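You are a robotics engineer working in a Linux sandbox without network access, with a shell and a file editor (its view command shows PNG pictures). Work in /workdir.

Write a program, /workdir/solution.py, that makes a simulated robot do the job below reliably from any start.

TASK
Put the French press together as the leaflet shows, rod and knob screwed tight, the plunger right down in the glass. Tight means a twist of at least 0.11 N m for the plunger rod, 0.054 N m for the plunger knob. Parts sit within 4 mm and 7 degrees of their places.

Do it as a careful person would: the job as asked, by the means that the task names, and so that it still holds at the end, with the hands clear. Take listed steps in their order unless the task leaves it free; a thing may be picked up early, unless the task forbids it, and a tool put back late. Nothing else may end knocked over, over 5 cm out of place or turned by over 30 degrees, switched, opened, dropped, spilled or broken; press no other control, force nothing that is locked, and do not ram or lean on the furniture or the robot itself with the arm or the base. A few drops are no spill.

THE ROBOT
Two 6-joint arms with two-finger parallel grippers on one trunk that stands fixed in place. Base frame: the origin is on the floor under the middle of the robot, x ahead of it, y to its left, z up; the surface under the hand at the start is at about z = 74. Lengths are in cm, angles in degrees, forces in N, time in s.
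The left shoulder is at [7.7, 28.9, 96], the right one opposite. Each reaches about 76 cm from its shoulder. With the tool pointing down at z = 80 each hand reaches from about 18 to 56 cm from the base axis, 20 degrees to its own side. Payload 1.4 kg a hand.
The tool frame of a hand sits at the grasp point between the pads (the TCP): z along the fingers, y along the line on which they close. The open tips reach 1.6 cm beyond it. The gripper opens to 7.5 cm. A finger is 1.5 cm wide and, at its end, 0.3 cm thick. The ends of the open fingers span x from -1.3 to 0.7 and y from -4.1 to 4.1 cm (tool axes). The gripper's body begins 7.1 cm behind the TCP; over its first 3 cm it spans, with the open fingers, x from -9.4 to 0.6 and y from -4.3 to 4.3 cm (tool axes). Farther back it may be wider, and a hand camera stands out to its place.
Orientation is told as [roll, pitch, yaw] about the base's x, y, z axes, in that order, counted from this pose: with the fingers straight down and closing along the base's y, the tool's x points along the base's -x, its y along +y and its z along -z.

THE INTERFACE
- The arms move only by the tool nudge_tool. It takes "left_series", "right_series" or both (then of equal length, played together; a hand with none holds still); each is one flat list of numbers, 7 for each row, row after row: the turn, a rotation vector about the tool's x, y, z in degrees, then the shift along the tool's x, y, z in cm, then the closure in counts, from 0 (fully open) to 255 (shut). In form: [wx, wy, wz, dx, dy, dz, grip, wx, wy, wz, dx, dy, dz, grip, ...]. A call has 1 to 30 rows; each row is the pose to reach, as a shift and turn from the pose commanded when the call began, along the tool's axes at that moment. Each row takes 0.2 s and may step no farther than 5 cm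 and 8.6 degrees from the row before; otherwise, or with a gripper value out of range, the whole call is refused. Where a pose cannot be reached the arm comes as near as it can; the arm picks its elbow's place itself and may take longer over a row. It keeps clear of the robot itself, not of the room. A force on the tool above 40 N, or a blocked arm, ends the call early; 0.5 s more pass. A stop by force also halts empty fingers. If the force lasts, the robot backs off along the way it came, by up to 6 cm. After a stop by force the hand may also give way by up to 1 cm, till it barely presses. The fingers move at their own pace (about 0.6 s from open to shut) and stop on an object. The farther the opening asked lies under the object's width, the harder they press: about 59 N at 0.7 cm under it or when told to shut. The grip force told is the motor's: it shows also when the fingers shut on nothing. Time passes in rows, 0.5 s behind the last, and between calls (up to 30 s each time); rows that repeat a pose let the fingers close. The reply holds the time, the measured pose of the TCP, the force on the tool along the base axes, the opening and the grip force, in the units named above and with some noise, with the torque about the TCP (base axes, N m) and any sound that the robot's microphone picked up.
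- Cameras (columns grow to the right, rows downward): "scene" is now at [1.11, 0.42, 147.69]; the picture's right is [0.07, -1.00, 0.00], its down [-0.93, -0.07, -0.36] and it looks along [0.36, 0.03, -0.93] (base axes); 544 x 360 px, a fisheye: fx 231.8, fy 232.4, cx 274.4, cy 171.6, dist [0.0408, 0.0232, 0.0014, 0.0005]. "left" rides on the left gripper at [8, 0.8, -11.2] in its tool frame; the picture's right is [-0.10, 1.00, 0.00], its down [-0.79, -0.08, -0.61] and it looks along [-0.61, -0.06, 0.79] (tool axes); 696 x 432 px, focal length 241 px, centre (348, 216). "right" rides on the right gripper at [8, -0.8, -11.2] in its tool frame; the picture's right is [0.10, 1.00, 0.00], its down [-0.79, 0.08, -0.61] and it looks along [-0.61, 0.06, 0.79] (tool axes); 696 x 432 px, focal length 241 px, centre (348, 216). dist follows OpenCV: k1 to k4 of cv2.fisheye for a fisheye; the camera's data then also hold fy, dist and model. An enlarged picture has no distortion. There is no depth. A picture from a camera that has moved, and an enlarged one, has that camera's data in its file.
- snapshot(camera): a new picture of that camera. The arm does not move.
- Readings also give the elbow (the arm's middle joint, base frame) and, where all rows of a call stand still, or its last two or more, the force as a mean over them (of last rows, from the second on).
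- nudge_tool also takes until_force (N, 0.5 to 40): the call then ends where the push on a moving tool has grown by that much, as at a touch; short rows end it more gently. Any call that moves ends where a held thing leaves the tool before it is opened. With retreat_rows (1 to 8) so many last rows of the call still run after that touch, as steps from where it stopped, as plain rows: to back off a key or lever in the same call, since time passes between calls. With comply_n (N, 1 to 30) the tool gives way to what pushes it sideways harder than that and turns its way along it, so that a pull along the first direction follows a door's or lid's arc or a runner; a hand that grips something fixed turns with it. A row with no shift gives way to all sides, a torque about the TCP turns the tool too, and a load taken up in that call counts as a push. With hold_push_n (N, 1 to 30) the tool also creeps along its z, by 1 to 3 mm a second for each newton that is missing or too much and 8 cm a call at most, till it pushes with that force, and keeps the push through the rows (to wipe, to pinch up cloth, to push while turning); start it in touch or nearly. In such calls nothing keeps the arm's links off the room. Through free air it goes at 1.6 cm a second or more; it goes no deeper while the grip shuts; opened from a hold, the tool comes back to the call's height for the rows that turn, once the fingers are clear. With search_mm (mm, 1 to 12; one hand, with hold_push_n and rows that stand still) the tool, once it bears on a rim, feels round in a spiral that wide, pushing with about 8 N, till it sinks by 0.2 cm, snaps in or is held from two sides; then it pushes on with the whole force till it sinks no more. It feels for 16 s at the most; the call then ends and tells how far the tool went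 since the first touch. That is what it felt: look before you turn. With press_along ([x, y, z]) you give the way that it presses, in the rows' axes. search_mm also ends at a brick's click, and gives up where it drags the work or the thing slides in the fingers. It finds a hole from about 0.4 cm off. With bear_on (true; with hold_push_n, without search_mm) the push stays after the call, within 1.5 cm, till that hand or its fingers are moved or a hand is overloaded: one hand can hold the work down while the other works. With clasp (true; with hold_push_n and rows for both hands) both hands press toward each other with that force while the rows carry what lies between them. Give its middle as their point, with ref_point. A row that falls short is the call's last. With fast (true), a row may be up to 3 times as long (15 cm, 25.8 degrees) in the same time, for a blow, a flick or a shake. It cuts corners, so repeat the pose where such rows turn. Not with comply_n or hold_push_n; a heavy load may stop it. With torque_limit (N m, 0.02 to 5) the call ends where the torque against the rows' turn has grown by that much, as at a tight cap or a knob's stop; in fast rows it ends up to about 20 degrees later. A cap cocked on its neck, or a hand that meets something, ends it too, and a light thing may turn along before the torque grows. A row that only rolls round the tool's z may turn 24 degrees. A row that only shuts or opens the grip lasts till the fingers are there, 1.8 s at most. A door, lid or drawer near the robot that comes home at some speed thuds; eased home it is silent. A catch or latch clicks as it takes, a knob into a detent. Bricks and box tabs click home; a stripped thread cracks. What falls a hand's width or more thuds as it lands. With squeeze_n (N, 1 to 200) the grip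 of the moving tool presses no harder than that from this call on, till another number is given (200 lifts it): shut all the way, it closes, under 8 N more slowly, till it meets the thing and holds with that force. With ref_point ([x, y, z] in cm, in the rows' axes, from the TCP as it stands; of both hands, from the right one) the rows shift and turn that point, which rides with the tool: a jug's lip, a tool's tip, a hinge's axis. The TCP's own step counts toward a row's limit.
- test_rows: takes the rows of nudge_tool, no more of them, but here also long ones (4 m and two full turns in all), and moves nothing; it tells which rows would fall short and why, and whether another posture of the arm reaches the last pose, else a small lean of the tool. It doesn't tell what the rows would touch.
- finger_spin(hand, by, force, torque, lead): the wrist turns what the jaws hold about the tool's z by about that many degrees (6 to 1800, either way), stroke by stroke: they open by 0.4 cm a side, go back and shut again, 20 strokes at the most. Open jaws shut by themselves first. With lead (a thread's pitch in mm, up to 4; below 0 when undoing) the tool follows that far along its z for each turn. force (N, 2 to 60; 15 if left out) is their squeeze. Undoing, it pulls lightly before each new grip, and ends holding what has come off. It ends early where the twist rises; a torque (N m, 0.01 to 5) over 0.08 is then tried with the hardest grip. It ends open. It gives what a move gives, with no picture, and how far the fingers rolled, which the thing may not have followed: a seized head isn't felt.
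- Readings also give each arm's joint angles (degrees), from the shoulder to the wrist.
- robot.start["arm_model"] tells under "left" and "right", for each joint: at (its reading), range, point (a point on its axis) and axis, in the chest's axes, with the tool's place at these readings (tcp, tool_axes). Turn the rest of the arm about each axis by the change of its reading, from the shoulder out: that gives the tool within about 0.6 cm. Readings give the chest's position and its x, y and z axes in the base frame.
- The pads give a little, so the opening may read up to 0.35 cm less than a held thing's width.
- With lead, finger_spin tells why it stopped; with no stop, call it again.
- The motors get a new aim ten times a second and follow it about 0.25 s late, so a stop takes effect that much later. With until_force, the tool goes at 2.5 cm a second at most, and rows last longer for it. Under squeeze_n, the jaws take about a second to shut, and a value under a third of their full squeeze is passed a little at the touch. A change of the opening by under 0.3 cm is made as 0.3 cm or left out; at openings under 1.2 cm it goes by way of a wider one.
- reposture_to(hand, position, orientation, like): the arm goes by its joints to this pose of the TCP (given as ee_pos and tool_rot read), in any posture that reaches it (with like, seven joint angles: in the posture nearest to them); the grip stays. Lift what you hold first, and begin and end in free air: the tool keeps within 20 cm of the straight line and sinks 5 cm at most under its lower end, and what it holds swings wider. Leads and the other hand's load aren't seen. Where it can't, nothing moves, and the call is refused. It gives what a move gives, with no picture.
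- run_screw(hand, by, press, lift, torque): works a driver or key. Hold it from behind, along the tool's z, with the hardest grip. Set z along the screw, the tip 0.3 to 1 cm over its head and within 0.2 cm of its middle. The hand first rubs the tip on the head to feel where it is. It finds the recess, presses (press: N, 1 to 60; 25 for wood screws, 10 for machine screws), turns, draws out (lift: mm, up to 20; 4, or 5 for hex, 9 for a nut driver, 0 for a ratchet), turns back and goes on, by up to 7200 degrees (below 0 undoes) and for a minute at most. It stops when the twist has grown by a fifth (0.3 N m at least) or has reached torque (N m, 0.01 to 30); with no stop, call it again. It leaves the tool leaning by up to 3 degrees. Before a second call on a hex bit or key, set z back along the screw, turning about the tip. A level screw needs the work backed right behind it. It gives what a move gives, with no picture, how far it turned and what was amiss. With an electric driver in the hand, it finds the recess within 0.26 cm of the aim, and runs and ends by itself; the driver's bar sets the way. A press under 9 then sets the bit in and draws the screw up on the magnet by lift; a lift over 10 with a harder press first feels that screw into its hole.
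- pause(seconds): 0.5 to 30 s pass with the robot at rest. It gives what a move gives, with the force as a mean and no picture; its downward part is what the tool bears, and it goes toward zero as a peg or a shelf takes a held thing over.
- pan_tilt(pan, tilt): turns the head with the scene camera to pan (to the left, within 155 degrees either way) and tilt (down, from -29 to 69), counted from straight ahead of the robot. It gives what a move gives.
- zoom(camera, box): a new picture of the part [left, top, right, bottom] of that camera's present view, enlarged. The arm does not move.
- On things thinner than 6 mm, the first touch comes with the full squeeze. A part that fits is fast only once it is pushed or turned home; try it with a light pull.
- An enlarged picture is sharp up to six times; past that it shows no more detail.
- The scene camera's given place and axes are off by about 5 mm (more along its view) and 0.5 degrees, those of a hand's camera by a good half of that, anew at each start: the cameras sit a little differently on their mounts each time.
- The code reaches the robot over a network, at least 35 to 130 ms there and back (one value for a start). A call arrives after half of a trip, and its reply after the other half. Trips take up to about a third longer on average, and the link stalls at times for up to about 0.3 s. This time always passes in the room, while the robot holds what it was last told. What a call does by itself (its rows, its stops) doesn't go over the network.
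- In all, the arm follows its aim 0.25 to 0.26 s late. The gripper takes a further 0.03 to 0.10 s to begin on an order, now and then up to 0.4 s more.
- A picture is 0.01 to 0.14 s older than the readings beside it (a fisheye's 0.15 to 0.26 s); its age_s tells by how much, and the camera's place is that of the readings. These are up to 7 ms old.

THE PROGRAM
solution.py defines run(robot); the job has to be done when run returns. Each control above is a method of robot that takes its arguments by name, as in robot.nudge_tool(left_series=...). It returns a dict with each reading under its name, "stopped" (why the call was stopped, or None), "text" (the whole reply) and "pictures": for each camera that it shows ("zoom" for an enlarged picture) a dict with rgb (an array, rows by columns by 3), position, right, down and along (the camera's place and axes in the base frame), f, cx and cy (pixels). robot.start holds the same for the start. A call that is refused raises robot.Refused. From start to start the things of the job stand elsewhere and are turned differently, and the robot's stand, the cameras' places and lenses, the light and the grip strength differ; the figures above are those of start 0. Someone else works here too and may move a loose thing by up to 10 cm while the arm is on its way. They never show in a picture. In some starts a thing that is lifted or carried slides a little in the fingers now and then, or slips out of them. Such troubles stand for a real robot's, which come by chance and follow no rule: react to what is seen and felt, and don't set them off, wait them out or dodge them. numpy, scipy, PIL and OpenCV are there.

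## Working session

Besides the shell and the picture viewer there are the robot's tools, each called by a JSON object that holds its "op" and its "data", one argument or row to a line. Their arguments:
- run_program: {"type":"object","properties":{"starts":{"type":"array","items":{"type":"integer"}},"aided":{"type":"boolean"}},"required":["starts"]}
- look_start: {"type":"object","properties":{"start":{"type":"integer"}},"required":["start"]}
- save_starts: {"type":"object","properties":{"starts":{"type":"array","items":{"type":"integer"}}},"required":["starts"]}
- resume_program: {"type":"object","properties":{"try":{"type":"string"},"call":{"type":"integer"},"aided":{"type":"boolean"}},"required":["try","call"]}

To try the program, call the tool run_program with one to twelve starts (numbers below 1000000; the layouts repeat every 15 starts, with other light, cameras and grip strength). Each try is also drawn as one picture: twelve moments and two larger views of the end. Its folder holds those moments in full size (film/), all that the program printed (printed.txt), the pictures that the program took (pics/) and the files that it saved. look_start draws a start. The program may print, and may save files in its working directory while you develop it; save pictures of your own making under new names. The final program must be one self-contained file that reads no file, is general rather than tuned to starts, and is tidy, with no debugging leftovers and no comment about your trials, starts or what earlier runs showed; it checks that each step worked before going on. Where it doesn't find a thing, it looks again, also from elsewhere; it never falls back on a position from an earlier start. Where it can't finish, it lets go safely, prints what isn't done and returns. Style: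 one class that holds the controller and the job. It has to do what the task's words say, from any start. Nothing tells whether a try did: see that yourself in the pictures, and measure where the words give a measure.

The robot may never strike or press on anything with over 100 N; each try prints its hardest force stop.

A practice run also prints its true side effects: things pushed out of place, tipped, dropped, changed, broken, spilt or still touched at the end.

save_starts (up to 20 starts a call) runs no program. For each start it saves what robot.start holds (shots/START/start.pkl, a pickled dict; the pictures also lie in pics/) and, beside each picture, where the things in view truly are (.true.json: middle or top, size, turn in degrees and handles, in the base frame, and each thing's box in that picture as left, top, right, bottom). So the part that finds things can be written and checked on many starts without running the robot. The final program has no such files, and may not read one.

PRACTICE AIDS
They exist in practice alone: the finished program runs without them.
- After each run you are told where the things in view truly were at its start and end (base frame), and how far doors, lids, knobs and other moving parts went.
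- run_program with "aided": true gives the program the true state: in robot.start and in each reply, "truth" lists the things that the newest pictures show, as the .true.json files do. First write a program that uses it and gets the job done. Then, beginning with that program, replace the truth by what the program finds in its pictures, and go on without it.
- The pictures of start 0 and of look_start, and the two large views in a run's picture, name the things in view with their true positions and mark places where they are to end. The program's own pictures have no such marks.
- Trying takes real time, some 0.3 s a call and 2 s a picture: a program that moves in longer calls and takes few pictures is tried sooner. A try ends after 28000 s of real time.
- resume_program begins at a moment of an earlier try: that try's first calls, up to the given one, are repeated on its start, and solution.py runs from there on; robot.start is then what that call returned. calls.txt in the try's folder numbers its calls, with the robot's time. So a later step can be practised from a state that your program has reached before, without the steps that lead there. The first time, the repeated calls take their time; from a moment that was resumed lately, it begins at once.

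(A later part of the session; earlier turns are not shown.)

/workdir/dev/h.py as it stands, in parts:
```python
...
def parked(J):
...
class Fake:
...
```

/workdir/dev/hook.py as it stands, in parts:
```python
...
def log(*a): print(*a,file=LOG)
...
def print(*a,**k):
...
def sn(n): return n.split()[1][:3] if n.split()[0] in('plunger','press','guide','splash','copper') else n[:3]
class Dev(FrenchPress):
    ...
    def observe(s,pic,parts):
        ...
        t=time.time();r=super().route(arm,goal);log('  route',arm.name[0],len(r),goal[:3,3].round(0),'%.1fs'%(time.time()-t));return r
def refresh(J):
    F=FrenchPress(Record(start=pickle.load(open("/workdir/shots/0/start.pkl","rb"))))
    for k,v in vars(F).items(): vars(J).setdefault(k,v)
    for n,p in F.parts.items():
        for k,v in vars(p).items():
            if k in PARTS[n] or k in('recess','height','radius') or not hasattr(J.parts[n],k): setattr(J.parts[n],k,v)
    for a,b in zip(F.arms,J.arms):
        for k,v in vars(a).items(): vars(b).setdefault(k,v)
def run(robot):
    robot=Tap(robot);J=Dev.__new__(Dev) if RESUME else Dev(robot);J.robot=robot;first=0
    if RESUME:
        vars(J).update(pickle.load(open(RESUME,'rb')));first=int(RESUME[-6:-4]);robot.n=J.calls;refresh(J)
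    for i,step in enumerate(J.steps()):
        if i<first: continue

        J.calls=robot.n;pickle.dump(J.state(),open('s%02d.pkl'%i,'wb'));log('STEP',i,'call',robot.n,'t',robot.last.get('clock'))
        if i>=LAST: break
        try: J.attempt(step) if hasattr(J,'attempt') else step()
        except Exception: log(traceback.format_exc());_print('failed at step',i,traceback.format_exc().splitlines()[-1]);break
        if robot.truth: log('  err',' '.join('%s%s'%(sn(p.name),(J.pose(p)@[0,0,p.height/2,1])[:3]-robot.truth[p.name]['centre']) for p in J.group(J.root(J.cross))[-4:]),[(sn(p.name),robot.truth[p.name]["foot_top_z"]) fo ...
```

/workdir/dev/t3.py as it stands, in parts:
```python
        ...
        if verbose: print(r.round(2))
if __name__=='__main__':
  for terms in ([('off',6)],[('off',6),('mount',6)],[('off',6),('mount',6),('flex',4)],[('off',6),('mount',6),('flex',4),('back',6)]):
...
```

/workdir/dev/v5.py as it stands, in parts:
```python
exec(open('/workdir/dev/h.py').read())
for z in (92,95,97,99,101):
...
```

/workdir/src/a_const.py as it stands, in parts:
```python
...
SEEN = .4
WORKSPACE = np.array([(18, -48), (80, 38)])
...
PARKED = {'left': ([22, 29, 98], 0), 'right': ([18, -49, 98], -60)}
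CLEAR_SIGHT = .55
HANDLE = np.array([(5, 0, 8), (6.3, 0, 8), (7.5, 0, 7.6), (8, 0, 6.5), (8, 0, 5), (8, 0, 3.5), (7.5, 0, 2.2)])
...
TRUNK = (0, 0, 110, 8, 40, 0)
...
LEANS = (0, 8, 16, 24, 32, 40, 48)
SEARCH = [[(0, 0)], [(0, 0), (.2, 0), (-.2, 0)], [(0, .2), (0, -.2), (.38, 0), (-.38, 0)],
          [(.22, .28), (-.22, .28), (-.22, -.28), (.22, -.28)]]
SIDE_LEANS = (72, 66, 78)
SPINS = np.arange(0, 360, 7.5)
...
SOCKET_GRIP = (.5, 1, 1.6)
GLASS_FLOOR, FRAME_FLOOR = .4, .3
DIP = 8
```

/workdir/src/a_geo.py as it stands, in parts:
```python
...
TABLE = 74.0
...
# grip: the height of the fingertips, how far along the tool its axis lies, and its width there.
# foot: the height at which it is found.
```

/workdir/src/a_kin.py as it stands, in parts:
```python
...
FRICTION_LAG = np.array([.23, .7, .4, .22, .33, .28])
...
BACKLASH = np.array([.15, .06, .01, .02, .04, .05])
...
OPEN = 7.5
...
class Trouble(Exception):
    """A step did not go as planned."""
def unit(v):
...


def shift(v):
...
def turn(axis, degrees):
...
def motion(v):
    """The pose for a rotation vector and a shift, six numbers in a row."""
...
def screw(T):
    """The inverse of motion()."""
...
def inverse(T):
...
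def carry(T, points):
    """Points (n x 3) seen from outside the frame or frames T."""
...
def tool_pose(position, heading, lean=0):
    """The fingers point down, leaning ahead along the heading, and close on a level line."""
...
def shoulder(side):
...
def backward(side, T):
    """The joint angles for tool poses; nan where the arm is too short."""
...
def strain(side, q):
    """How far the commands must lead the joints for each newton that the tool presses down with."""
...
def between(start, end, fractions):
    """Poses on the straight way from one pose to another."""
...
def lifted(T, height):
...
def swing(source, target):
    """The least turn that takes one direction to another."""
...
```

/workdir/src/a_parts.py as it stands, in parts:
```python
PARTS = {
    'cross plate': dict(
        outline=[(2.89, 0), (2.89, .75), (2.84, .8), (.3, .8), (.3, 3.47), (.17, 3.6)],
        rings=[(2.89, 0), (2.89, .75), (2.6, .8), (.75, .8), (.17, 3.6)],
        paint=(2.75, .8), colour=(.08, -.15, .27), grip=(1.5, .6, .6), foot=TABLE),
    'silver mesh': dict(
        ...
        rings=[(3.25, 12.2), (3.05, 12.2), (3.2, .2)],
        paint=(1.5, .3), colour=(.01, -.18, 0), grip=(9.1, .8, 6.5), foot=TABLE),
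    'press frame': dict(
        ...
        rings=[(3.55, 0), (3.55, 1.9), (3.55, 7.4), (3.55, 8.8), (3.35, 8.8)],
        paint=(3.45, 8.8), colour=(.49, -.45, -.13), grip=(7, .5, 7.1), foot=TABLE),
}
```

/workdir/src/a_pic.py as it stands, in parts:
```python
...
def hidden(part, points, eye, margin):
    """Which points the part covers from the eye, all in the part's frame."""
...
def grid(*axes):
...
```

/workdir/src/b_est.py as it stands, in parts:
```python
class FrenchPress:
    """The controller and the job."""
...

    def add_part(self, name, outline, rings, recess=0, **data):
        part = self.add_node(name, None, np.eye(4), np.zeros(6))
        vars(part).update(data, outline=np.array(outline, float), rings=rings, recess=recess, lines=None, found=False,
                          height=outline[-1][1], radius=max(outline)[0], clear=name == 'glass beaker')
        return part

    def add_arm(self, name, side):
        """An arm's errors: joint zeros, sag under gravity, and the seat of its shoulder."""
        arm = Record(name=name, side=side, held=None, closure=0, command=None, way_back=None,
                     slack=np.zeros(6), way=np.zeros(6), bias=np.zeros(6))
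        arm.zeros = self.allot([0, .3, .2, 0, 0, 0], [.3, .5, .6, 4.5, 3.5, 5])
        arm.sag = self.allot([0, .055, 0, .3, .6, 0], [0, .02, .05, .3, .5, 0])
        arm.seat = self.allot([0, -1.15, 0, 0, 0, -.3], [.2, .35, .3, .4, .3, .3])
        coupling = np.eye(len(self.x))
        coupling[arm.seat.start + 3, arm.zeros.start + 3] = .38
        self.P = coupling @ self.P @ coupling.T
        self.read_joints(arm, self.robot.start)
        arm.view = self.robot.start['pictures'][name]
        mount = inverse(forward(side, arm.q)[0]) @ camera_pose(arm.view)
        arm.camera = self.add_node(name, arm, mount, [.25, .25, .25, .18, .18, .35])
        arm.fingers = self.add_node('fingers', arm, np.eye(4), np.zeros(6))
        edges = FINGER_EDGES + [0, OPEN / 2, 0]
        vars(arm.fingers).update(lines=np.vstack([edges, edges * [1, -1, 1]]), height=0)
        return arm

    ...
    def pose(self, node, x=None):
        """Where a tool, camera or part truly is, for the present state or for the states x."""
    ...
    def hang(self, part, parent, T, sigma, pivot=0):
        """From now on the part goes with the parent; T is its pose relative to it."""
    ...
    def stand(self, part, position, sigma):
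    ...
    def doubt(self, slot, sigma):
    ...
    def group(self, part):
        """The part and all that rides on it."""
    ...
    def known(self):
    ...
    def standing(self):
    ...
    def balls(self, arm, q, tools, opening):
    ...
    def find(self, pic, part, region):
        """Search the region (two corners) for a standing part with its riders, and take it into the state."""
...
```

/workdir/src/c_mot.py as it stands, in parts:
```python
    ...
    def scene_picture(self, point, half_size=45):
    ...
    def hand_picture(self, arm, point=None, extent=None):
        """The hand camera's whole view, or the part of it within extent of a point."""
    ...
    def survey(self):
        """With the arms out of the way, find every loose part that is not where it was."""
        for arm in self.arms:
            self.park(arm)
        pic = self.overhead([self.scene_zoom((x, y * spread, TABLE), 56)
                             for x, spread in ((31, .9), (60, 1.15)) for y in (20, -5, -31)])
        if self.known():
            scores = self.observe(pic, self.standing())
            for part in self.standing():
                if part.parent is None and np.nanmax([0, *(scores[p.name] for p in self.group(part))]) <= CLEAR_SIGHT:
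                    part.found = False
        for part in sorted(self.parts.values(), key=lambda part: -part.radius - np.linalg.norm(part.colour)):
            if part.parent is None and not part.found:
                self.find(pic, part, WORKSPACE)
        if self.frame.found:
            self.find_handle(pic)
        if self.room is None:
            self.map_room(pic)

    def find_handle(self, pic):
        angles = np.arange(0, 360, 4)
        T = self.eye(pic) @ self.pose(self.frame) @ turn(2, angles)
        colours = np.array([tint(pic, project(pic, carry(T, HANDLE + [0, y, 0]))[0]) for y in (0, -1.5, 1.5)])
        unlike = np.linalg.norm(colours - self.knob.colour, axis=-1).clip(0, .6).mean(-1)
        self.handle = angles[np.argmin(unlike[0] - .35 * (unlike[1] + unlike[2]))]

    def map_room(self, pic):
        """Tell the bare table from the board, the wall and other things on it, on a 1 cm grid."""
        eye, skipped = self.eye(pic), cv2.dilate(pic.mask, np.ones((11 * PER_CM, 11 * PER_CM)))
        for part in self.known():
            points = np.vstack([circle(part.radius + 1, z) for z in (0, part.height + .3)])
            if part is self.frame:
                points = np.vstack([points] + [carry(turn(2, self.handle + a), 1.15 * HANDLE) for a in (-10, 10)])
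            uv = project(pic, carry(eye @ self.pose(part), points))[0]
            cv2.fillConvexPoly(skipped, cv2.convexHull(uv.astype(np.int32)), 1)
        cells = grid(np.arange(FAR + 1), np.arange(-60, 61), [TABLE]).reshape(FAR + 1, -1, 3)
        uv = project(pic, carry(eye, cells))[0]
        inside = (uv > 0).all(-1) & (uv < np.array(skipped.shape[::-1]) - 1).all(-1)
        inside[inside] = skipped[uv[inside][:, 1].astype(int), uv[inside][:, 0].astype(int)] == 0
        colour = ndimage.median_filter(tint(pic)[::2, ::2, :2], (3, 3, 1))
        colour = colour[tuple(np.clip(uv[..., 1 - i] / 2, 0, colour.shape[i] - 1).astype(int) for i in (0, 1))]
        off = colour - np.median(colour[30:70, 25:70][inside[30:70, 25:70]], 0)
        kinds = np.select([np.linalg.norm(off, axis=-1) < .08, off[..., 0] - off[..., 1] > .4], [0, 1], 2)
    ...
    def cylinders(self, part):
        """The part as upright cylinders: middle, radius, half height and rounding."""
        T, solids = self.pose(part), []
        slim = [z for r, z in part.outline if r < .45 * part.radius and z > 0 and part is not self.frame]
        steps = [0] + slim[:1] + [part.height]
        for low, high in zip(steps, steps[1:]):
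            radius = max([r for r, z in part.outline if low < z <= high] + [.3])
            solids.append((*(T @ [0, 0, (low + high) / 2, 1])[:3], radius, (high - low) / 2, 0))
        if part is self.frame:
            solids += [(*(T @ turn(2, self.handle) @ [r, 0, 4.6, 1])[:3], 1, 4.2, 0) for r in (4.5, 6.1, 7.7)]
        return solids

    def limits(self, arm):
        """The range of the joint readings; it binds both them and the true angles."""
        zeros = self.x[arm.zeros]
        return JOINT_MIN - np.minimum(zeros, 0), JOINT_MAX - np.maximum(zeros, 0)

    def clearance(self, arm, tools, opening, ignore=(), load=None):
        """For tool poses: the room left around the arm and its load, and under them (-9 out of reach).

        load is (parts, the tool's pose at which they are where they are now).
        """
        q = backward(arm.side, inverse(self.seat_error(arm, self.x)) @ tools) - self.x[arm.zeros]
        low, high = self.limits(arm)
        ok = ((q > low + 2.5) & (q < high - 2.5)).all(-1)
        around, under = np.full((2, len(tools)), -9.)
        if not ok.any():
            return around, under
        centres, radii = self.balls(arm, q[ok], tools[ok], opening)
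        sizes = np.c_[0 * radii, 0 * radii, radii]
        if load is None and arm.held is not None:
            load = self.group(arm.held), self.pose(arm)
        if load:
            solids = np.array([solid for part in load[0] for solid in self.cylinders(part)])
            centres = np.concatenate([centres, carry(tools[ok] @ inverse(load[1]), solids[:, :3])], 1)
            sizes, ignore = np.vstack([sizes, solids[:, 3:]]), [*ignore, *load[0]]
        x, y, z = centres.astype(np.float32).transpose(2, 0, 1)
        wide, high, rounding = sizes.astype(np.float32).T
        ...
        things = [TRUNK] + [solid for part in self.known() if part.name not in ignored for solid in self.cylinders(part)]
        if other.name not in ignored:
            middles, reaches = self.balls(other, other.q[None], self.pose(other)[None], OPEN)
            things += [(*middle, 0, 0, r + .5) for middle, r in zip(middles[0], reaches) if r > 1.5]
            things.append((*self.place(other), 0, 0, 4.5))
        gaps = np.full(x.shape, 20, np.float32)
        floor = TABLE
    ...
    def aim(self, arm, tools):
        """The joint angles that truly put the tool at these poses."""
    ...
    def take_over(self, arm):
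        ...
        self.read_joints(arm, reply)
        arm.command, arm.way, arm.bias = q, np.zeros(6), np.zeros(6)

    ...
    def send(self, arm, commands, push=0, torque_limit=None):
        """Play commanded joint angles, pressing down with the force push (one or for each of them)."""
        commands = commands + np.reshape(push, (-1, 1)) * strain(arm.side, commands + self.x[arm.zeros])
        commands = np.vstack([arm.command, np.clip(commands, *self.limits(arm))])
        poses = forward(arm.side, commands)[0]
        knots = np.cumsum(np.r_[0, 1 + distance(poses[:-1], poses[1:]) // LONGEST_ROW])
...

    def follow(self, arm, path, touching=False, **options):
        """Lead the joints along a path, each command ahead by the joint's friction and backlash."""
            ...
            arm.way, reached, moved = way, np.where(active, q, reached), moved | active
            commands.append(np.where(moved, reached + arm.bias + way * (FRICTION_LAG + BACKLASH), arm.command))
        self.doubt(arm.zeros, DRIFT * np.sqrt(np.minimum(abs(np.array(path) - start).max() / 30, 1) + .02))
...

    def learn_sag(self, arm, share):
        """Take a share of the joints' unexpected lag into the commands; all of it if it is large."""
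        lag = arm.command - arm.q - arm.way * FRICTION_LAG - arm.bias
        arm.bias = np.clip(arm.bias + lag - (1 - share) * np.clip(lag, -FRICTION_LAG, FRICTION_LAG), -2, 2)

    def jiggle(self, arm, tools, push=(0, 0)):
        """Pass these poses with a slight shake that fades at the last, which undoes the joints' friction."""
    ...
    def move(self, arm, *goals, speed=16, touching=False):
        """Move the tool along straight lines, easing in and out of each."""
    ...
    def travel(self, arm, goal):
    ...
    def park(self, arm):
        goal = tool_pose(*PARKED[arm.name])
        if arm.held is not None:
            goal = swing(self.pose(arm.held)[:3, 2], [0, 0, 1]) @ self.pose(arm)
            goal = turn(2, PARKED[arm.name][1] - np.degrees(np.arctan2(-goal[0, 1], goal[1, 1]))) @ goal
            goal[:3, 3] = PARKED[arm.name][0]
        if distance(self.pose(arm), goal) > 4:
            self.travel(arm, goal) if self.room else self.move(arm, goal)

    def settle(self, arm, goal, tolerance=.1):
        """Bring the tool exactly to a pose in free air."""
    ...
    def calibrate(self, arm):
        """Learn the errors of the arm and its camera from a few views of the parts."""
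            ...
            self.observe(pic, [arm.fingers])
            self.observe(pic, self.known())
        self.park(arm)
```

```bash
cd /workdir; cp -r src /tmp/src_040; python3 - <<'E'
def sub(p,*pairs):
    s=open(p).read()
    for a,b in pairs:
        assert s.count(a)==1,(p,a,s.count(a));s=s.replace(a,b)
    open(p,'w').write(s)
sub('src/a_parts.py',("grip=(9.1, .8, 6.5), foot=TABLE)","grip=(9.1, .8, 6.5), foot=TABLE, weight=1.2)"),("grip=(7, .5, 7.1), foot=TABLE)","grip=(7, .5, 7.1), foot=TABLE, weight=1.2)"),
 ("# foot: the height at which it is found.","# foot: the height at which it is found. recess: the hollow under its bore. weight: in N."))
sub('src/a_const.py',("GLASS_FLOOR, FRAME_FLOOR = .4, .3","FLOOR = .4\nTOP_LEANS = (32, 24, 40, 48, 56, 64)"))
sub('src/b_est.py',("rings, recess=0, **data)","rings, recess=0, weight=.2, **data)"),
 ("rings=rings, recess=recess, lines=None, found=False,\n                          height=outline[-1][1], radius=max(outline)[0], clear=name == 'glass beaker')",
  "rings=rings, recess=recess, weight=weight,\n                          height=outline[-1][1], radius=max(outline)[0], clear=name == 'glass beaker',\n                          lines=None, found=False)"),
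 ("slack=np.zeros(6), way=np.zeros(6), bias=np.zeros(6))","slack=np.zeros(6), way=np.zeros(6), bias=np.zeros(6), lead=np.zeros(6))"))
sub('src/c_mot.py',
 ("arm.command, arm.way, arm.bias = q, np.zeros(6), np.zeros(6)","arm.command = q\n        arm.way = arm.bias = arm.lead = np.zeros(6)"),
 ("""        commands = commands + np.reshape(push, (-1, 1)) * strain(arm.side, commands + self.x[arm.zeros])
        commands = np.vstack([arm.command, np.clip(commands, *self.limits(arm))])
""","""        weight = sum(part.weight for part in self.group(arm.held)) if arm.held else 0
        leads = (np.reshape(push, (-1, 1)) - weight) * strain(arm.side, commands + self.x[arm.zeros])
        commands, arm.lead = np.vstack([arm.command, np.clip(commands + leads, *self.limits(arm))]), leads[-1]
"""),
 ("(FRICTION_LAG + BACKLASH), arm.command))","(FRICTION_LAG + BACKLASH), arm.command - arm.lead))"),
 ("lag = arm.command - arm.q - arm.way","lag = arm.command - arm.lead - arm.q - arm.way"),
 ("FRICTION_LAG), -2, 2)","FRICTION_LAG), -3, 3)"),
 ("""        if other.name not in ignored:
            middles, reaches = self.balls(other, other.q[None], self.pose(other)[None], OPEN)
            things += [(*middle, 0, 0, r + .5) for middle, r in zip(middles[0], reaches) if r > 1.5]
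            things.append((*self.place(other), 0, 0, 4.5))
""","""        hand = tool_pose(*PARKED[other.name]) if other.name in ignored else self.pose(other)
        middles, reaches = self.balls(other, np.nan_to_num(backward(other.side, hand[None])), hand[None], OPEN)
        things += [(*middle, 0, 0, r + .5) for middle, r in zip(middles[0], reaches) if r > 1.5]
        things.append((*hand[:3, 3], 0, 0, 4.5))
        if self.frame.found:
            things += [(*(self.pose(self.frame) @ turn(2, self.handle) @ [r, 0, 4.6, 1])[:3], 1, 4.2, 0)
                       for r in (4.5, 6.1, 7.7) if arm.held is not self.frame]
"""),
 ("""        if part is self.frame:
            solids += [(*(T @ turn(2, self.handle) @ [r, 0, 4.6, 1])[:3], 1, 4.2, 0) for r in (4.5, 6.1, 7.7)]
        return solids
""","""        return solids

    def handle_cylinders(self):
        T = self.pose(self.frame) @ turn(2, self.handle)
        return [(*(T @ [r, 0, 4.6, 1])[:3], 1, 4.2, 0) for r in (4.5, 6.1, 7.7) if self.frame.found]
"""),
 ("""        if self.frame.found:
            things += [(*(self.pose(self.frame) @ turn(2, self.handle) @ [r, 0, 4.6, 1])[:3], 1, 4.2, 0)
                       for r in (4.5, 6.1, 7.7) if arm.held is not self.frame]
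""",""),
 ("""        if load is None and arm.held is not None:
            load = self.group(arm.held), self.pose(arm)
        if load:
            solids = np.array([solid for part in load[0] for solid in self.cylinders(part)])
            centres = np.concatenate([centres, carry(tools[ok] @ inverse(load[1]), solids[:, :3])], 1)
            sizes, ignore = np.vstack([sizes, solids[:, 3:]]), [*ignore, *load[0]]
""","""        handle = self.handle_cylinders()
        if laden and arm.held is not None:
            solids = [solid for part in self.group(arm.held) for solid in self.cylinders(part)]
            solids = np.array(solids + handle * (arm.held is self.frame))
            centres = np.concatenate([centres, carry(tools[ok] @ inverse(self.pose(arm)), solids[:, :3])], 1)
            sizes, ignore = np.vstack([sizes, solids[:, 3:]]), [*ignore, *self.group(arm.held)]
"""),
 ("ignore=(), load=None):","ignore=(), laden=True):"),
 ("load is (parts, the tool's pose at which they are where they are now).","Of the things to ignore, parts count as absent and the other arm as parked."),
 ("        things.append((*hand[:3, 3], 0, 0, 4.5))\n","        things += [(*hand[:3, 3], 0, 0, 4.5)] + handle * (arm.held is not self.frame)\n"),
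 ("""        goal = tool_pose(*PARKED[arm.name])
        if arm.held is not None:
            goal = swing(self.pose(arm.held)[:3, 2], [0, 0, 1]) @ self.pose(arm)
            goal = turn(2, PARKED[arm.name][1] - np.degrees(np.arctan2(-goal[0, 1], goal[1, 1]))) @ goal
            goal[:3, 3] = PARKED[arm.name][0]
""","""        \"\"\"Take the hand out of the way and out of sight, as far as its load allows.\"\"\"
        goal = tool_pose(*PARKED[arm.name])
        if arm.held is not None:
            hold = inverse(self.pose(arm.held)) @ self.pose(arm)
            hold[:3, 3] = 0
            steps = grid([0, 4, 8, 14, 20], [0, -5, -10, -15], [0, 4, 8], [-40, -20, 0, 20])
            goals = shift(goal[:3, 3] + steps[:, :3]) @ turn(2, PARKED[arm.name][1] + steps[:, 3]) @ hold
            room = np.minimum(*self.clearance(arm, goals, arm.opening))
            goal = goals[np.argmax(np.minimum(room, 4) - abs(steps) @ [.1, .05, .05, .01])]
"""),
 ("""        unlike = np.linalg.norm(colours - self.knob.colour, axis=-1).clip(0, .6).mean(-1)
""","""        unlike = np.linalg.norm(colours - self.knob.colour, axis=-1).clip(0, .6)
        for part in self.known():
            if self.root(part) is not self.frame and not part.clear:
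                back = inverse(self.eye(pic) @ self.pose(part))
                points, eye = carry(back @ T, HANDLE).reshape(-1, 3), back[:3, 3]
                covered = hidden(part, points + 20 * unit(points - eye), eye, .3)
                unlike[:, covered.reshape(len(angles), -1)] = .4
        unlike = unlike.mean(-1)
"""),
 ("""        self.park(arm)
""" if 0 else """            self.observe(pic, self.known())
        self.park(arm)
""","""            self.observe(pic, self.known())
        self.park(arm)

    def missing(self):
        return [part for part in self.parts.values() if part.parent is None and not part.found]

    def search(self):
        \"\"\"Look for the missing parts with the hands' cameras.\"\"\"
        for arm in self.arms:
            for (x, y), heading, lean in SEARCH_VIEWS:
                goal = tool_pose([x, y * arm.side, 99], heading * arm.side, lean)
                if self.missing() and arm.held is None and self.clearance(arm, goal[None], OPEN)[0][0] > 2:
                    self.travel(arm, goal)
                    pic = self.hand_picture(arm)
                    self.observe(pic, self.standing())
                    for part in self.missing():
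                        if self.find(pic, part, WORKSPACE) and part is self.frame:
                            self.find_handle(pic)
            self.park(arm)
"""))
open('src/a_const.py','a').write("SEARCH_VIEWS = [((28, 22), 0, 0), ((28, 0), -30, 0), ((45, 12), 0, 20), ((45, 0), -50, 20), ((32, 38), 0, 10)]\n")
E
cat > src/d_job.py <<'E'

    # ---- Handling parts

    def hold(self, part, lean):
        """The tool's pose in the frame of a part that it grips with this lean."""
        tips, depth, _ = part.grip
        height = tips + (1.6 - depth) * np.cos(np.radians(lean)) + .4 * np.sin(np.radians(lean))
        return tool_pose([0, 0, height], 0, lean) @ shift([.05, 0, -depth])

    def gape(self, part):
        return min(part.grip[2] + 1.8, OPEN)

    def way_out(self, part, hold):
        """Poses from a hold to where the open fingers are clear of the part, in the part's frame."""
        way = [0, 0, max(part.height - part.grip[0] + 1.5, 3)]
        if hold[2, 2] > -.62:
            way = -(part.radius + 2.5) * unit(hold[:3, 2] * [1, 1, 0])
        return shift(np.outer([0, .5, 1], way)) @ hold

    def spot(self, position, beside=(), rises=(0, 3)):
        """A site: the hand has to bring a foot to these rises over the position, close to the parts beside."""
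        return Record(position=position, rises=rises, beside=list(beside), base=None, dip=0)

    def site(self, base, lowest, dip=0):
        """The site over a base, down to a height over its foot."""
        top = self.place(base) + [0, 0, base.height]
        return Record(position=top, rises=(lowest - base.height, 2.5), beside=self.group(self.root(base)), base=base, dip=dip)

    def ratings(self, arm, part, hold, site, spins=SPINS):
        """How good each turn of a hold about the site is for the work there; -inf if it won't do."""
        holds = np.array([*lifted(self.way_out(part, hold), site.rises[0]), lifted(hold, site.rises[-1]),
                          lifted(turn(1, site.dip) @ hold, site.rises[-1])][:4 + bool(site.dip)])
        tools = shift(site.position) @ turn(2, spins) @ holds[:, None]
        ignore = site.beside + self.group(self.root(part)) + self.arms
        around, under = self.clearance(arm, tools.reshape(-1, 4, 4), self.gape(part), ignore, laden=False)
        room = np.where(under > -.1, around, -9).reshape(len(holds), -1).min(0)
        q = np.nan_to_num(backward(arm.side, tools) - self.x[arm.zeros])
        low, high = self.limits(arm)
        cramp = np.maximum(12 - np.minimum(q - low, high - q), 0).sum(-1).max(0)
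        cramp += .5 * np.maximum(55 - q[..., 2], 0).max(0)
        merit = np.minimum(room, 3) + np.minimum(room, 1.3) - .12 * cramp - .006 * abs(q[0, :, 5])
        return np.where(room > .5, merit, -np.inf)

    def choose_grip(self, part, leans, site):
        """The best arm and hold to take the part with and bring it to the site, and their merit."""
        best = Record(merit=-np.inf)
        for arm in self.arms:
            for lean in leans:
                hold = self.hold(part, lean)
                merits = self.ratings(arm, part, hold, self.spot(self.place(part)))
                merit = merits.max() - .07 * abs(lean - leans[0])
                if merit + BEST_RATING > best.merit:
                    merit += self.ratings(arm, part, shift(self.offset(part, self.root(part))) @ hold, site).max()
                    if merit > best.merit:
                        best = Record(merit=merit, arm=arm, hold=turn(2, SPINS[merits.argmax()]) @ hold)
        return best

    def look(self, arm, part):
        """Update all from the hand's camera, and insist on the part being where it should."""
        scores = self.observe(self.hand_picture(arm), self.standing())
        if scores[part.name] <= SEEN:
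            raise Trouble('the %s is not where it was' % part.name)

    def approach(self, arm, part, hold):
        """Bring the open fingers nearly to a hold on the part."""
        for other in self.arms:
            if other is not arm:
                self.park(other)
        _, near, clear = self.way_out(part, hold)
        self.grip(arm, self.gape(part))
        self.travel(arm, shift(self.place(part)) @ clear)
        arm.way_back = self.pose(arm)
        self.look(arm, part)
        self.settle(arm, shift(self.place(part)) @ clear, .3)
        self.move(arm, shift(self.place(part)) @ near, speed=6)

    def close_on(self, arm, part, hold, force):
        self.look(arm, part)
        self.settle(arm, shift(self.place(part)) @ hold)
        self.grip(arm, 0, force)
        if abs(arm.opening - part.grip[2]) > .45:
            raise Trouble('the fingers did not close on the %s' % part.name)

    def pick(self, arm, part, hold, force):
        """Take the part, and with it all that it is joined to, and lift it."""
        self.approach(arm, part, hold)
        self.close_on(arm, part, hold, force)
        tool, root = self.pose(arm), self.root(part)
        height = tool[2, 3] - self.place(root)[2]
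        heading = np.degrees(np.arctan2(-tool[0, 1], tool[1, 1]))
        T = inverse(tool) @ shift(self.place(root)) @ turn(2, heading)
        T[1, 3] -= (T @ [0, 0, height, 1])[1]
        self.hang(root, arm, T, [.7, 1, 0, .12, .04, .08], height)
        if root is self.frame:
            self.handle -= heading
        arm.held, arm.gripped = root, part
        arm.way_back = lifted(tool, 3)
        self.move(arm, arm.way_back, speed=6)

    def take(self, part, leans, site, force=30):
        """Get the part into a hand that can bring it to the site; returns that arm."""
        for arm in self.arms:
            if arm.held is self.root(part):
                hold = inverse(self.pose(arm.held)) @ self.pose(arm)
                if self.ratings(arm, arm.gripped, hold, site).max() > -np.inf:
                    return arm
        self.empty_hands()
        if not self.root(part).found:
            raise Trouble('the %s is nowhere to be seen' % part.name)
        grip = self.choose_grip(part, leans, site)
        if grip.merit == -np.inf:
            self.stage(self.root(part), lambda: self.choose_grip(part, leans, site).merit)
            grip = self.choose_grip(part, leans, site)
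        if grip.merit == -np.inf:
            raise Trouble('the %s is out of reach' % part.name)
        self.pick(grip.arm, part, grip.hold, force)
        return grip.arm

    def release(self, arm, part):
        self.grip(arm, self.gape(part))
        arm.held = None

    def withdraw(self, arm, part):
        """Take the open fingers off the part."""
        self.move(arm, self.way_out(part, self.pose(arm))[-1], speed=8)
        arm.way_back = None

    def carry_to(self, arm, site, spin=None):
        """Bring the load upright over the site."""
        hold = inverse(self.pose(arm.held)) @ self.pose(arm)
        if spin is None:
            merits = self.ratings(arm, arm.gripped, hold, site)
            if merits.max() == -np.inf:
                raise Trouble('the %s cannot be brought to its place' % arm.held.name)
            spin = SPINS[merits.argmax()]
        self.travel(arm, shift(site.position) @ turn(2, spin) @ lifted(hold, site.rises[-1]))
        arm.way_back = self.pose(arm)
        self.see_load(arm)

    def aligned(self, arm, target, level=True):
        """The tool pose that puts the load's foot on the target's origin and, if asked, its axis."""
        now = self.pose(arm.held)
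        turning = swing(now[:3, 2], target[:3, 2]) if level else np.eye(4)
        return shift(target[:3, 3]) @ turning @ shift(-now[:3, 3]) @ self.pose(arm)

    def see_load(self, arm):
        """Look at the standing parts and at how the load sits in the fingers."""
        pic = self.hand_picture(arm)
        self.observe(pic, self.standing())
        for slid in 1, 5:
            self.doubt(arm.held.slot, slid * np.array([.3, .6, 0, .05, .01, .05]))
            if np.nanmax([0, *self.observe(pic, self.group(arm.held)).values()]) > CLEAR_SIGHT:
                return
        raise Trouble('the %s has slipped' % arm.held.name)

    def put_down(self, arm, position):
        part, gripped = arm.held, arm.gripped
        self.carry_to(arm, self.spot(position))
        self.move(arm, self.aligned(arm, shift(position + [0, 0, .6])), speed=6)
        self.jiggle(arm, between(self.pose(arm), self.aligned(arm, shift(position - [0, 0, .15]), False), [.3, .6, 1]))
        T = self.pose(part)
        self.release(arm, gripped)
        self.stand(part, np.r_[T[:2, 3], position[2]], .3)
        part.foot = position[2]
        if part is self.frame:
            self.handle += np.degrees(np.arctan2(T[1, 0], T[0, 0]))
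        self.withdraw(arm, gripped)
        self.look(arm, gripped)

    def free_spots(self, part, count):
        """Places on the table with room for the part, well apart, the roomiest and handiest first."""
        places = grid(np.arange(22, 60.), np.arange(-40, 31.), [TABLE])
        edge = self.room.free[places[:, 0].astype(int), places[:, 1].astype(int) + 60]
        solids = [solid for other in self.standing() if self.root(other) is not part for solid in self.cylinders(other)]
        x, y, z, radius, half, _ = np.array(solids + self.handle_cylinders() * (part is not self.frame) + [TRUNK]).T
        gaps = np.hypot(places[:, :1] - x, places[:, 1:2] - y) - radius
        low = np.minimum(edge, gaps.min(1)) - part.radius - 5 * (part is self.frame)
        tall = gaps[:, z + half > TABLE + 6].min(1)
        score = np.minimum(low, 5) + .5 * np.minimum(tall, 14) - .15 * np.linalg.norm(places[:, :2] - [34, -4], axis=1)
        score[low < 1.2] = -np.inf
        spots = []
        while len(spots) < count and score.max() > -np.inf:
            spots.append(places[score.argmax()])
            score[np.linalg.norm(places - spots[-1], axis=1) < 5] = -np.inf
        return spots

    def empty_hands(self):
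        for arm in self.arms:
            if arm.held is not None:
                hold = inverse(self.pose(arm.held)) @ self.pose(arm)
                self.put_down(arm, max(self.free_spots(arm.held, 25), key=lambda spot: self.ratings(
                    arm, arm.gripped, hold, self.spot(spot)).max()))

    def stage(self, root, merit):
        """Move a standing part with its riders to the free place where merit() is best."""
        part = self.knob if self.root(self.knob) is root is self.cross else root
        leans = LEANS + SIDE_LEANS if root is self.glass or root is self.frame else LEANS
        rest, place, choices = root.rest, self.place(root), []
        for spot in self.free_spots(root, 25):
            root.rest = shift(spot - place) @ rest
            choices.append((merit() - .03 * len(choices), spot))
        root.rest, now = rest, merit()
        for best, spot in sorted(choices, key=lambda choice: -choice[0]):
            if best <= now + .5:
                return
            grip = self.choose_grip(part, leans, self.spot(spot))
            if grip.merit > -np.inf:
                self.pick(grip.arm, part, grip.hold, 30 if part is root else 200)
                return self.put_down(grip.arm, spot)

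    # ---- Fitting parts

    def over(self, arm, base, height, level=True, dip=0):
        """The tool pose that holds the load's foot at a height over the base's, its far edge dipped."""
        target = self.pose(base) @ shift([0, 0, height])
        target[:3, :3] = motion(np.r_[dip * self.pose(arm)[:3, 1], 0, 0, 0])[:3, :3] @ target[:3, :3]
        return self.aligned(arm, target, level)

    def offset(self, part, base):
        return (inverse(self.pose(base)) @ self.pose(part))[:3, 3]

    def line_up(self, arm, base, dip):
        """Hold the load just over the tip or rim of the base."""
        for gap in 1.5, .6, .6, .6:
            self.settle(arm, self.over(arm, base, base.height + gap + .05 * dip, dip=dip))
            self.doubt(arm.held.slot, [.1, .3, 0, .02, .01, .02])
            foot = self.place(arm.held)
            scores = [self.observe(pic, self.known()) for pic in (self.hand_picture(arm, foot, 5), self.scene_picture(foot))]
            for root in self.root(base), arm.held:
                seen = np.array([score[part.name] for score in scores for part in self.group(root)])
                if (seen <= SEEN).any() and not (seen > SEEN).any():
                    raise Trouble('the %s is not where it was' % root.name)
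            if gap < 1 and np.linalg.norm(self.offset(arm.held, base)[:2]) < .2:
                return

    def lower(self, arm, base, height, aside):
        """Bring the load straight down to a height over the base's foot; aside is back and across the hand."""
        start = self.pose(arm)
        goal = self.over(arm, base, height, False)
        goal[:2, 3] += np.array([[-start[1, 1], start[0, 1]], [start[0, 1], start[1, 1]]]) @ aside
        above = lifted(goal, start[2, 3] - goal[2, 3])
        steps = 6 + int(2 * abs(start[2, 3] - goal[2, 3]))
        self.jiggle(arm, between(above, goal, np.linspace(-2, steps, steps + 3).clip(0) / steps))
        return self.offset(arm.held, base)[2]

    def enter(self, arm, site, depth=.4):
        """Get the load started on the base's peg or in its mouth, trying around the place if need be.

        A wide load goes in with its far edge dipped, which centres it, and is then set upright.
        """
        base, dip = site.base, site.dip
        rim = base.height - arm.held.recess - .05 * dip
        for tries in SEARCH:
            self.line_up(arm, base, dip)
            for aside in tries:
                z = self.lower(arm, base, rim - .9, np.add(aside, (.025 * dip, 0)))
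                if z < rim - depth:
                    if dip:
                        self.jiggle(arm, between(self.pose(arm), self.over(arm, base, z - .5), np.arange(1, 9) / 8))
                    return
                clear = self.over(arm, base, rim + .6 + .1 * dip, dip > 0, dip)
                self.jiggle(arm, between(self.pose(arm), clear, [.3, .6, 1]))
            self.doubt(self.root(base).slot, [0, 0, 0, .1, .1, 0])
            self.doubt(arm.held.slot, np.array([.05, .2, 0, 0, 0, 0]) * dip)
        raise Trouble('the %s does not go onto the %s' % (arm.held.name, base.name))

    def sink(self, arm, depth):
        """Lower the load in short stretches, until it has gone that far or is held up."""
        start = self.pose(arm)
        for drop in np.linspace(0, depth, int(depth / 1.5) + 2)[1:]:
            goal = lifted(start, -drop)
            self.jiggle(arm, between(self.pose(arm), goal, np.arange(1, 5) / 4))
            if self.place(arm)[2] > goal[2, 3] + .7:
                self.jiggle(arm, lifted(start, self.place(arm)[2] - start[2, 3])[None])
                return

    def mount(self, part, base, height, sigma=(0, 0, 0, 0, 0, 0)):
        self.hang(part, base, shift([0, 0, height]), sigma)
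        self.doubt(self.root(base).slot, [0, 0, 0, .15, .15, 0])

    def slip_on(self, part, base, height):
        """Slip a part over the stud or the rod; height is that of its place over the base's foot."""
        if part.parent is base:
            return
        lowest = max(height + .45, base.height - part.grip[0] - 6.8)
        arm = self.take(part, LEANS, self.site(base, lowest))
        self.carry_to(arm, self.site(base, lowest))
        self.enter(arm, self.site(base, lowest))
        self.sink(arm, max(self.offset(part, base)[2] - lowest, 0))
        tips = self.offset(part, base)[2] + part.grip[0]
        self.release(arm, part)
        self.mount(part, base, height, [0, 0, 0, 0, 0, .5 * (base is self.rod)])
        self.move(arm, lifted(self.pose(arm), base.height - tips + 2), speed=8)
        arm.way_back = None
        self.look(arm, part)

    def stroke_range(self, arm, part, hold, site):
        """The longest run of clockwise turns that a hold can make about a site."""
        spins = -np.arange(0, 720, 7.5)
        free = self.ratings(arm, part, hold, site, spins) > 1
        q = np.nan_to_num(backward(arm.side, shift(site.position) @ turn(2, spins) @ hold))
        free[1:] &= abs(np.diff(q, axis=0)).max(1) < 15
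        labels, count = ndimage.label(free)
        return spins[labels == np.bincount(labels[free]).argmax()][:28] if count else spins[:0]

    def around(self, arm, axis, degrees):
        """Joint angles that turn the tool about an upright through the point axis."""
        spins = np.linspace(0, degrees, max(int(abs(degrees) / 7), 10) + 2)[1:]
        return self.aim(arm, shift(axis) @ turn(2, spins) @ shift(-axis) @ self.pose(arm))

    def stroke(self, arm, part, degrees, press, torque=None):
        """Turn the gripped part clockwise while pressing on it; tells whether the twist reached the torque."""
        start, axis = self.pose(arm), self.place(part)
        self.jiggle(arm, np.array([start] * (1 + press // 10)), (0, press))
        stopped = self.follow(arm, self.around(arm, axis, -degrees), True, push=press, torque_limit=torque)
        if not stopped:
            self.jiggle(arm, np.array([self.pose(arm)] * (1 + press // 10)), (press, 0))
        self.doubt(self.cross.slot, np.array([0, 0, 0, 1, 1, 0]) * (.2 + .012 * press))
        return stopped

    def start_thread(self, part, base):
        """Set the part on the threaded end of the base and give it a first turn."""
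        if part.parent is base:
            return
        arm = self.take(part, LEANS[2:], self.site(base, base.height), 200)
        site = self.site(base, base.height)
        spins = self.stroke_range(arm, part, inverse(self.pose(part)) @ self.pose(arm), site)
        if len(spins) < 3:
            self.empty_hands()
            raise Trouble('there is no room to turn the %s' % part.name)
        self.carry_to(arm, site, spins[0])
        self.enter(arm, site, .25)
        self.stroke(arm, base, spins[0] - spins[-1], 4)
        height = self.offset(part, base)[2]
        self.release(arm, part)
        self.mount(part, base, height, [1, 1, 0, 0, 0, .1])
        self.look(arm, part)
        self.withdraw(arm, part)

    def choose_stroke(self, part, leans):
        """The arm, the first hold and the angle of the longest stroke that turns the part where it stands."""
        best, site = Record(merit=-np.inf), self.spot(self.place(part), rises=(0,))
        for arm in self.arms:
            for lean in leans:
                hold = self.hold(part, lean)
                spins = self.stroke_range(arm, part, hold, site)
                if len(spins) > 2 and len(spins) - .2 * lean > best.merit:
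                    best = Record(merit=len(spins) - .2 * lean, arm=arm, hold=turn(2, spins[0]) @ hold,
                                  sweep=spins[0] - spins[-1])
        return best

    def screw_home(self, part, seat, twists):
        """Turn the part until each of the twists, pairs of press and torque, has been felt."""
        grip = self.choose_stroke(part, LEANS[:4])
        if grip.merit == -np.inf:
            raise Trouble('there is no room to turn the %s' % part.name)
        arm = grip.arm
        self.approach(arm, part, grip.hold)
        felt = turned = 0
        while felt < len(twists):
            if turned > 11 * 360:
                raise Trouble('the %s does not come tight' % part.name)
            self.close_on(arm, part, grip.hold, 200)
            start, angle = self.pose(arm), min(grip.sweep, 45) if felt else grip.sweep
            felt = felt + 1 if self.stroke(arm, part, angle, *twists[felt]) else 0
            self.release(arm, part)
            self.doubt(part.slot, [.2, .2, 0, 0, 0, .05])
            self.look(arm, part)
            turned += max(angle, 90)
            if self.offset(part, part.parent)[2] > seat + .35:
                felt = 0
            if felt < len(twists):
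                back = screw(start @ inverse(self.pose(arm)))[2]
                self.follow(arm, self.around(arm, self.place(part), (back + 30) % 360 - 30))
        self.mount(part, part.parent, seat)
        self.withdraw(arm, part)

    def socket(self):
        return Record(**{**vars(self.rod), 'grip': SOCKET_GRIP})

    def tighten_rod(self):
        """The fingers slip on the thin rod, so its socket is turned until the whole stack turns on the table."""
        socket = self.socket()
        grip = self.choose_stroke(socket, [55])
        if grip.merit > -np.inf:
            self.approach(grip.arm, socket, grip.hold)
            self.close_on(grip.arm, socket, grip.hold, 200)
            self.stroke(grip.arm, socket, min(grip.sweep, 30), 21)
            self.release(grip.arm, socket)
            self.look(grip.arm, socket)
            self.withdraw(grip.arm, socket)

    def insert(self, part, leans, base, force):
        """Take a part and sink it, with all that it is joined to, to the floor of the base."""
        root = self.root(part)
        arm = self.take(part, leans, self.site(base, FLOOR, DIP), force)
        self.carry_to(arm, self.site(base, FLOOR, DIP))
        self.enter(arm, self.site(base, FLOOR, DIP))
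        for _ in range(3):
            self.sink(arm, self.offset(root, base)[2] - FLOOR + .3)
            if self.offset(root, base)[2] < FLOOR + .6:
                break
            self.jiggle(arm, between(self.pose(arm), self.over(arm, base, self.offset(root, base)[2] + .5), [.3, .6, 1]))
        else:
            raise Trouble('the %s sticks in the %s' % (root.name, base.name))
        self.release(arm, part)
        self.mount(root, base, FLOOR, [0, 0, 0, 0, 0, .3])
        return arm

    def plunge(self):
        """Put the plunger into the glass, on whose rim the guard, lid and bush stay behind."""
        if self.cross.parent is not self.glass:
            arm = self.insert(self.knob, TOP_LEANS, self.glass, 200)
            for part, height in (self.guard, 11), (self.lid, 12.45), (self.bush, 15.15):
                self.mount(part, self.glass, height)
            self.look(arm, self.knob)
            self.withdraw(arm, self.knob)

    def frame_glass(self):
        if self.glass.parent is not self.frame:
            arm = self.insert(self.glass, SIDE_LEANS, self.frame, 40)
            self.withdraw(arm, self.glass)
            self.look(arm, self.glass)

    # ---- The job

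    def recover(self):
        """Get the hands clear and find out how things stand."""
        for arm in self.arms:
            if arm.held is not None:
                self.grip(arm, 0)
                if abs(arm.opening - arm.gripped.grip[2]) > .45:
                    arm.held.found, arm.held.parent, arm.held = False, None, None
            if arm.way_back is not None:
                if arm.held is None:
                    self.grip(arm, arm.opening + 1.8)
                goal, arm.way_back = arm.way_back, None
                self.move(arm, goal, speed=6, touching=True)
        self.survey()
        self.search()

    def attempt(self, step):
        """Do a step, and again from a fresh look if it goes wrong."""
        for count in range(ATTEMPTS):
            try:
                if count:
                    self.recover()
                return step()
            except (Trouble, self.robot.Refused) as trouble:
                print('Trying again: %s.' % trouble)
        raise Trouble('it went wrong %d times' % ATTEMPTS)

    def prepare(self):
        self.robot.pan_tilt(pan=-6, tilt=58)
        self.view = self.robot.snapshot(camera='scene')['pictures']['scene']
        self.survey()
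        for arm in self.arms:
            self.calibrate(arm)
        self.search()
        if self.missing():
            raise Trouble('the %s is nowhere to be seen' % self.missing()[0].name)

    def set_out_cross(self):
        """Put the cross plate where both hands can work on it with their fingers pointing down."""
        def merit():
            place = self.place(self.cross)
            reach = max(np.linalg.norm((place - shoulder(side))[:2]) for side in (1, -1))
            spot = self.spot(place + [0, 0, 2.55], [self.cross], (0,))
            turns = [max(len(self.stroke_range(arm, part, self.hold(part, lean), spot)) for arm in self.arms)
                     for part, lean in ((self.rod, 8), (self.socket(), 55))]
            room = max(self.ratings(arm, self.gold, self.hold(self.gold, 0), spot).max() for arm in self.arms)
            return (room + .1 * turns[0] + .7 * min(turns[1], 5) - .3 * max(reach - 38, 0) - .8 * max(reach - 46, 0)
                    - .5 * max(29 - place[0], 0))

        self.empty_hands()
        self.stage(self.cross, merit)

    def set_out_glass(self):
        """See to it that the plunger can be put into the glass and the glass into the frame."""
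        def plunging():
            return self.choose_grip(self.knob, TOP_LEANS, self.site(self.glass, FLOOR, DIP)).merit

        def framing():
            return self.choose_grip(self.glass, SIDE_LEANS, self.site(self.frame, FLOOR, DIP)).merit

        def over_frame():
            return max(self.ratings(arm, self.glass, self.hold(self.glass, lean), self.site(self.frame, FLOOR, DIP)).max()
                       for arm in self.arms for lean in SIDE_LEANS)

        self.empty_hands()
        if over_frame() == -np.inf:
            self.stage(self.frame, over_frame)
        if min(plunging(), framing()) < 5:
            self.stage(self.glass, lambda: max(plunging(), -20) + max(framing(), -10))

    def steps(self):
        cross, rod, knob = self.cross, self.rod, self.knob
        return [
            ('find the parts', self.prepare),
            ('set out the cross plate', self.set_out_cross),
            ('silver mesh onto the cross plate', lambda: self.slip_on(self.silver, cross, .8)),
            ('red spacer onto the silver mesh', lambda: self.slip_on(self.red, cross, 1.2)),
            ('gold mesh onto the red spacer', lambda: self.slip_on(self.gold, cross, 1.6)),
            ('spiral plate onto the gold mesh', lambda: self.slip_on(self.spiral, cross, 2)),
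            ('rod onto the stud', lambda: self.start_thread(rod, cross)),
            ('screw the rod down', lambda: self.screw_home(rod, 2.55, [(12, .06)])),
            ('tighten the rod', self.tighten_rod),
            ('splash guard onto the rod', lambda: self.slip_on(self.guard, rod, 1.25)),
            ('lid onto the rod', lambda: self.slip_on(self.lid, rod, 2.7)),
            ('guide bush onto the rod', lambda: self.slip_on(self.bush, rod, 5.4)),
            ('knob onto the rod', lambda: self.start_thread(knob, rod)),
            ('screw the knob tight', lambda: self.screw_home(knob, 15.85, [(8, .06), (26, .16), (26, .16)])),
            ('set out the glass', self.set_out_glass),
            ('plunger into the glass', self.plunge),
            ('glass into the frame', self.frame_glass),
            ('check the press', self.survey)]
E
cat >> src/a_const.py <<'E'
BEST_RATING = 4.3
ATTEMPTS = 5
E
python3 - <<'E'
p='/workdir/dev/hook.py';s=open(p).read()
s=s.replace("for i,step in enumerate(J.steps()):","for i,(nm,step) in enumerate(J.steps()):")
s=s.replace("def refresh(J):","""    def lower(s,arm,base,h,aside):
        z=super().lower(arm,base,h,aside);log('  LOWER',np.round(aside,2),s.offset(arm.held,base)-[0,0,h+.9]);return z
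    def sink(s,arm,d):
        z=s.place(arm)[2];super().sink(arm,d);log('  SINK %.1f of %.1f'%(z-s.place(arm)[2],d),arm.force)
    def stroke(s,arm,part,deg,press,torque=None):
        p=s.place(arm);r=super().stroke(arm,part,deg,press,torque);log('  STROKE',arm.name[0],deg,press,r,s.place(arm)-p,'h %.2f'%s.offset(part,part.parent or part)[2]);return r
    def put_down(s,arm,p): log(' PUT',arm.held.name,p);super().put_down(arm,p)
    def recover(s): log(' RECOVER call',s.robot.n);super().recover();log(' found',[(sn(p.name),s.place(p)[:2].round()) for p in s.standing() if p.parent is None],'missing',[p.name for p in s.missing()])
def refresh(J):""")
s=s.replace("k in('recess','height','radius')","k in('recess','height','radius','weight')").replace("if k in PARTS[n] or","if (k in PARTS[n] and k!='foot') or")
open(p,'w').write(s)
E
cat > dev/plan.py <<'E'
# offline dry run of the plan from a state after prepare
exec(open('/workdir/dev/h.py').read())
def fresh(f):
    J=load(f);F=FrenchPress(Fake())
    for n,p in F.parts.items():
        for k,v in vars(p).items():
            if (k in PARTS[n] and k!='foot') or not hasattr(J.parts[n],k): setattr(J.parts[n],k,v)
    for a,b in zip(F.arms,J.arms):
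        for k,v in vars(a).items(): vars(b).setdefault(k,v)
    return J
class Dry(FrenchPress):
    def pick(s,arm,part,hold,force):
        tool=shift(s.place(part))@hold;root=s.root(part);hd=np.degrees(np.arctan2(-tool[0,1],tool[1,1]));arm.q=s.aim(arm,lifted(tool,0))
        s.out.append('%s:%s%.0f'%(part.name.split()[-1][:3] if 'mesh' not in part.name and 'plate' not in part.name else part.name[:3],arm.name[0],np.degrees(np.arccos(-tool[2,2]))))
        s.hang(root,arm,inverse(s.pose(arm))@shift(s.place(root))@turn(2,hd),np.zeros(6));arm.held,arm.gripped=root,part
        if root is s.frame: s.handle-=hd
    def put_down(s,arm,p):
        s.out.append('->(%d,%d)'%tuple(p[:2]));s.stand(arm.held,p,.1);arm.held=None;parked(s)
    def choose_grip(s,*a):
        g=super().choose_grip(*a);s.g=g;return g
def dry(J):
    J.__class__=Dry;J.out=[];parked(J)
    def put(part,base,h,leans,site,grip=None):
        arm=J.take(grip or part,leans,site);J.out[-1]+='/%.0f'%J.g.merit
        if part in (J.rod,J.knob): J.out[-1]+='[%d]'%len(J.stroke_range(arm,part,inverse(J.pose(part))@J.pose(arm),site))
        J.mount(part,base,h);arm.held=None;parked(J)
    def st(p,l): g=J.choose_stroke(p,l);J.out.append('turn:%s'%(g.arm.name[0]+'%.0f'%g.sweep if g.merit>-np.inf else 'NONE'))
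    try:
        J.set_out_cross()
        for p,h in((J.silver,.8),(J.red,1.2),(J.gold,1.6),(J.spiral,2)): put(p,J.cross,h,LEANS,J.site(J.cross,h+.45))
        put(J.rod,J.cross,2.55,LEANS[2:],J.site(J.cross,3.6));st(J.rod,LEANS[:4]);st(J.socket(),[55])
        for p,h in((J.guard,1.25),(J.lid,2.7),(J.bush,5.4)): put(p,J.rod,h,LEANS,J.site(J.rod,max(h+.45,16.7-p.grip[0]-6.8)))
        put(J.knob,J.rod,15.85,LEANS[2:],J.site(J.rod,16.7));st(J.knob,LEANS[:4])
        J.set_out_glass()
        put(J.cross,J.glass,.4,TOP_LEANS,J.site(J.glass,.4,8),J.knob)
        put(J.glass,J.frame,.4,SIDE_LEANS,J.site(J.frame,.4,8))
    except Trouble as e: J.out.append('FAIL '+str(e))
    return ' '.join(J.out)
if __name__=='__main__':
    for f in sys.argv[1:]:
        t=time.time();print(f.split('/')[-2 if 'runs' in f else -1],dry(fresh(f)),'%.0fs'%(time.time()-t))
E
ls /tmp/J?.pkl; cat dev/u4.py; python3 dev/plan.py /tmp/J?.pkl
```

```text
/tmp/J0.pkl
/tmp/J1.pkl
/tmp/J2.pkl
/tmp/J3.pkl
/tmp/J4.pkl
/tmp/J5.pkl
/tmp/J7.pkl
exec(open('h.py').read())
ims=[]
for s in map(int,sys.argv[1:]):
    log=pickle.load(open(glob.glob(f'../runs/01[23]_start{s}/log.pkl')[0],'rb'));J=FrenchPress(Record(start=log['start']));parked(J)
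    T=iter(log['tiles']);J.scene_zoom=lambda *a:next(T)['pictures']['zoom'];J.park=lambda a:0
    t=time.time();J.survey();F=truth_of(s);E=np.array([J.place(p)-F[p.name] for p in J.known()])
    yaw=[t['yaw'] for t in log['scene']['truth'] if t['name']=='press frame']
    print(s,len(E),E.std(0),'%.1fs'%(time.time()-t),'handle',J.handle,np.mod(yaw,360),'wall',J.room.wall)
    r=J.room;im=np.dstack([(r.gaps<0).sum(2)*8,np.minimum(r.free*20,200),(r.floor>TABLE)*255]).astype('uint8')[::-1,::-1]
    ims.append(cv2.resize(im,None,fx=3,fy=3,interpolation=0))
    J.room.s=s;pickle.dump({k:v for k,v in vars(J).items() if k not in('scene_zoom','park')},open(f'/tmp/J{s}.pkl','wb'))
sheet(ims,4)Traceback (most recent call last):
  File "<stdin>", line 6, in <module>
  File "<stdin>", line 4, in sub
AssertionError: ('src/a_parts.py', '# foot: the height at which it is found.', 0)
Traceback (most recent call last):
  File "/workdir/dev/plan.py", line 41, in <module>
    t=time.time();print(f.split('/')[-2 if 'runs' in f else -1],dry(fresh(f)),'%.0fs'%(time.time()-t))
                                                                ~~~^^^^^^^^^^
  File "/workdir/dev/plan.py", line 29, in dry
    J.set_out_cross()
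    ~~~~~~~~~~~~~~~^^
  File "<string>", line 1508, in set_out_cross
  File "<string>", line 1231, in stage
  File "<string>", line 1207, in free_spots
AttributeError: 'Dry' object has no attribute 'handle_cylinders'
```

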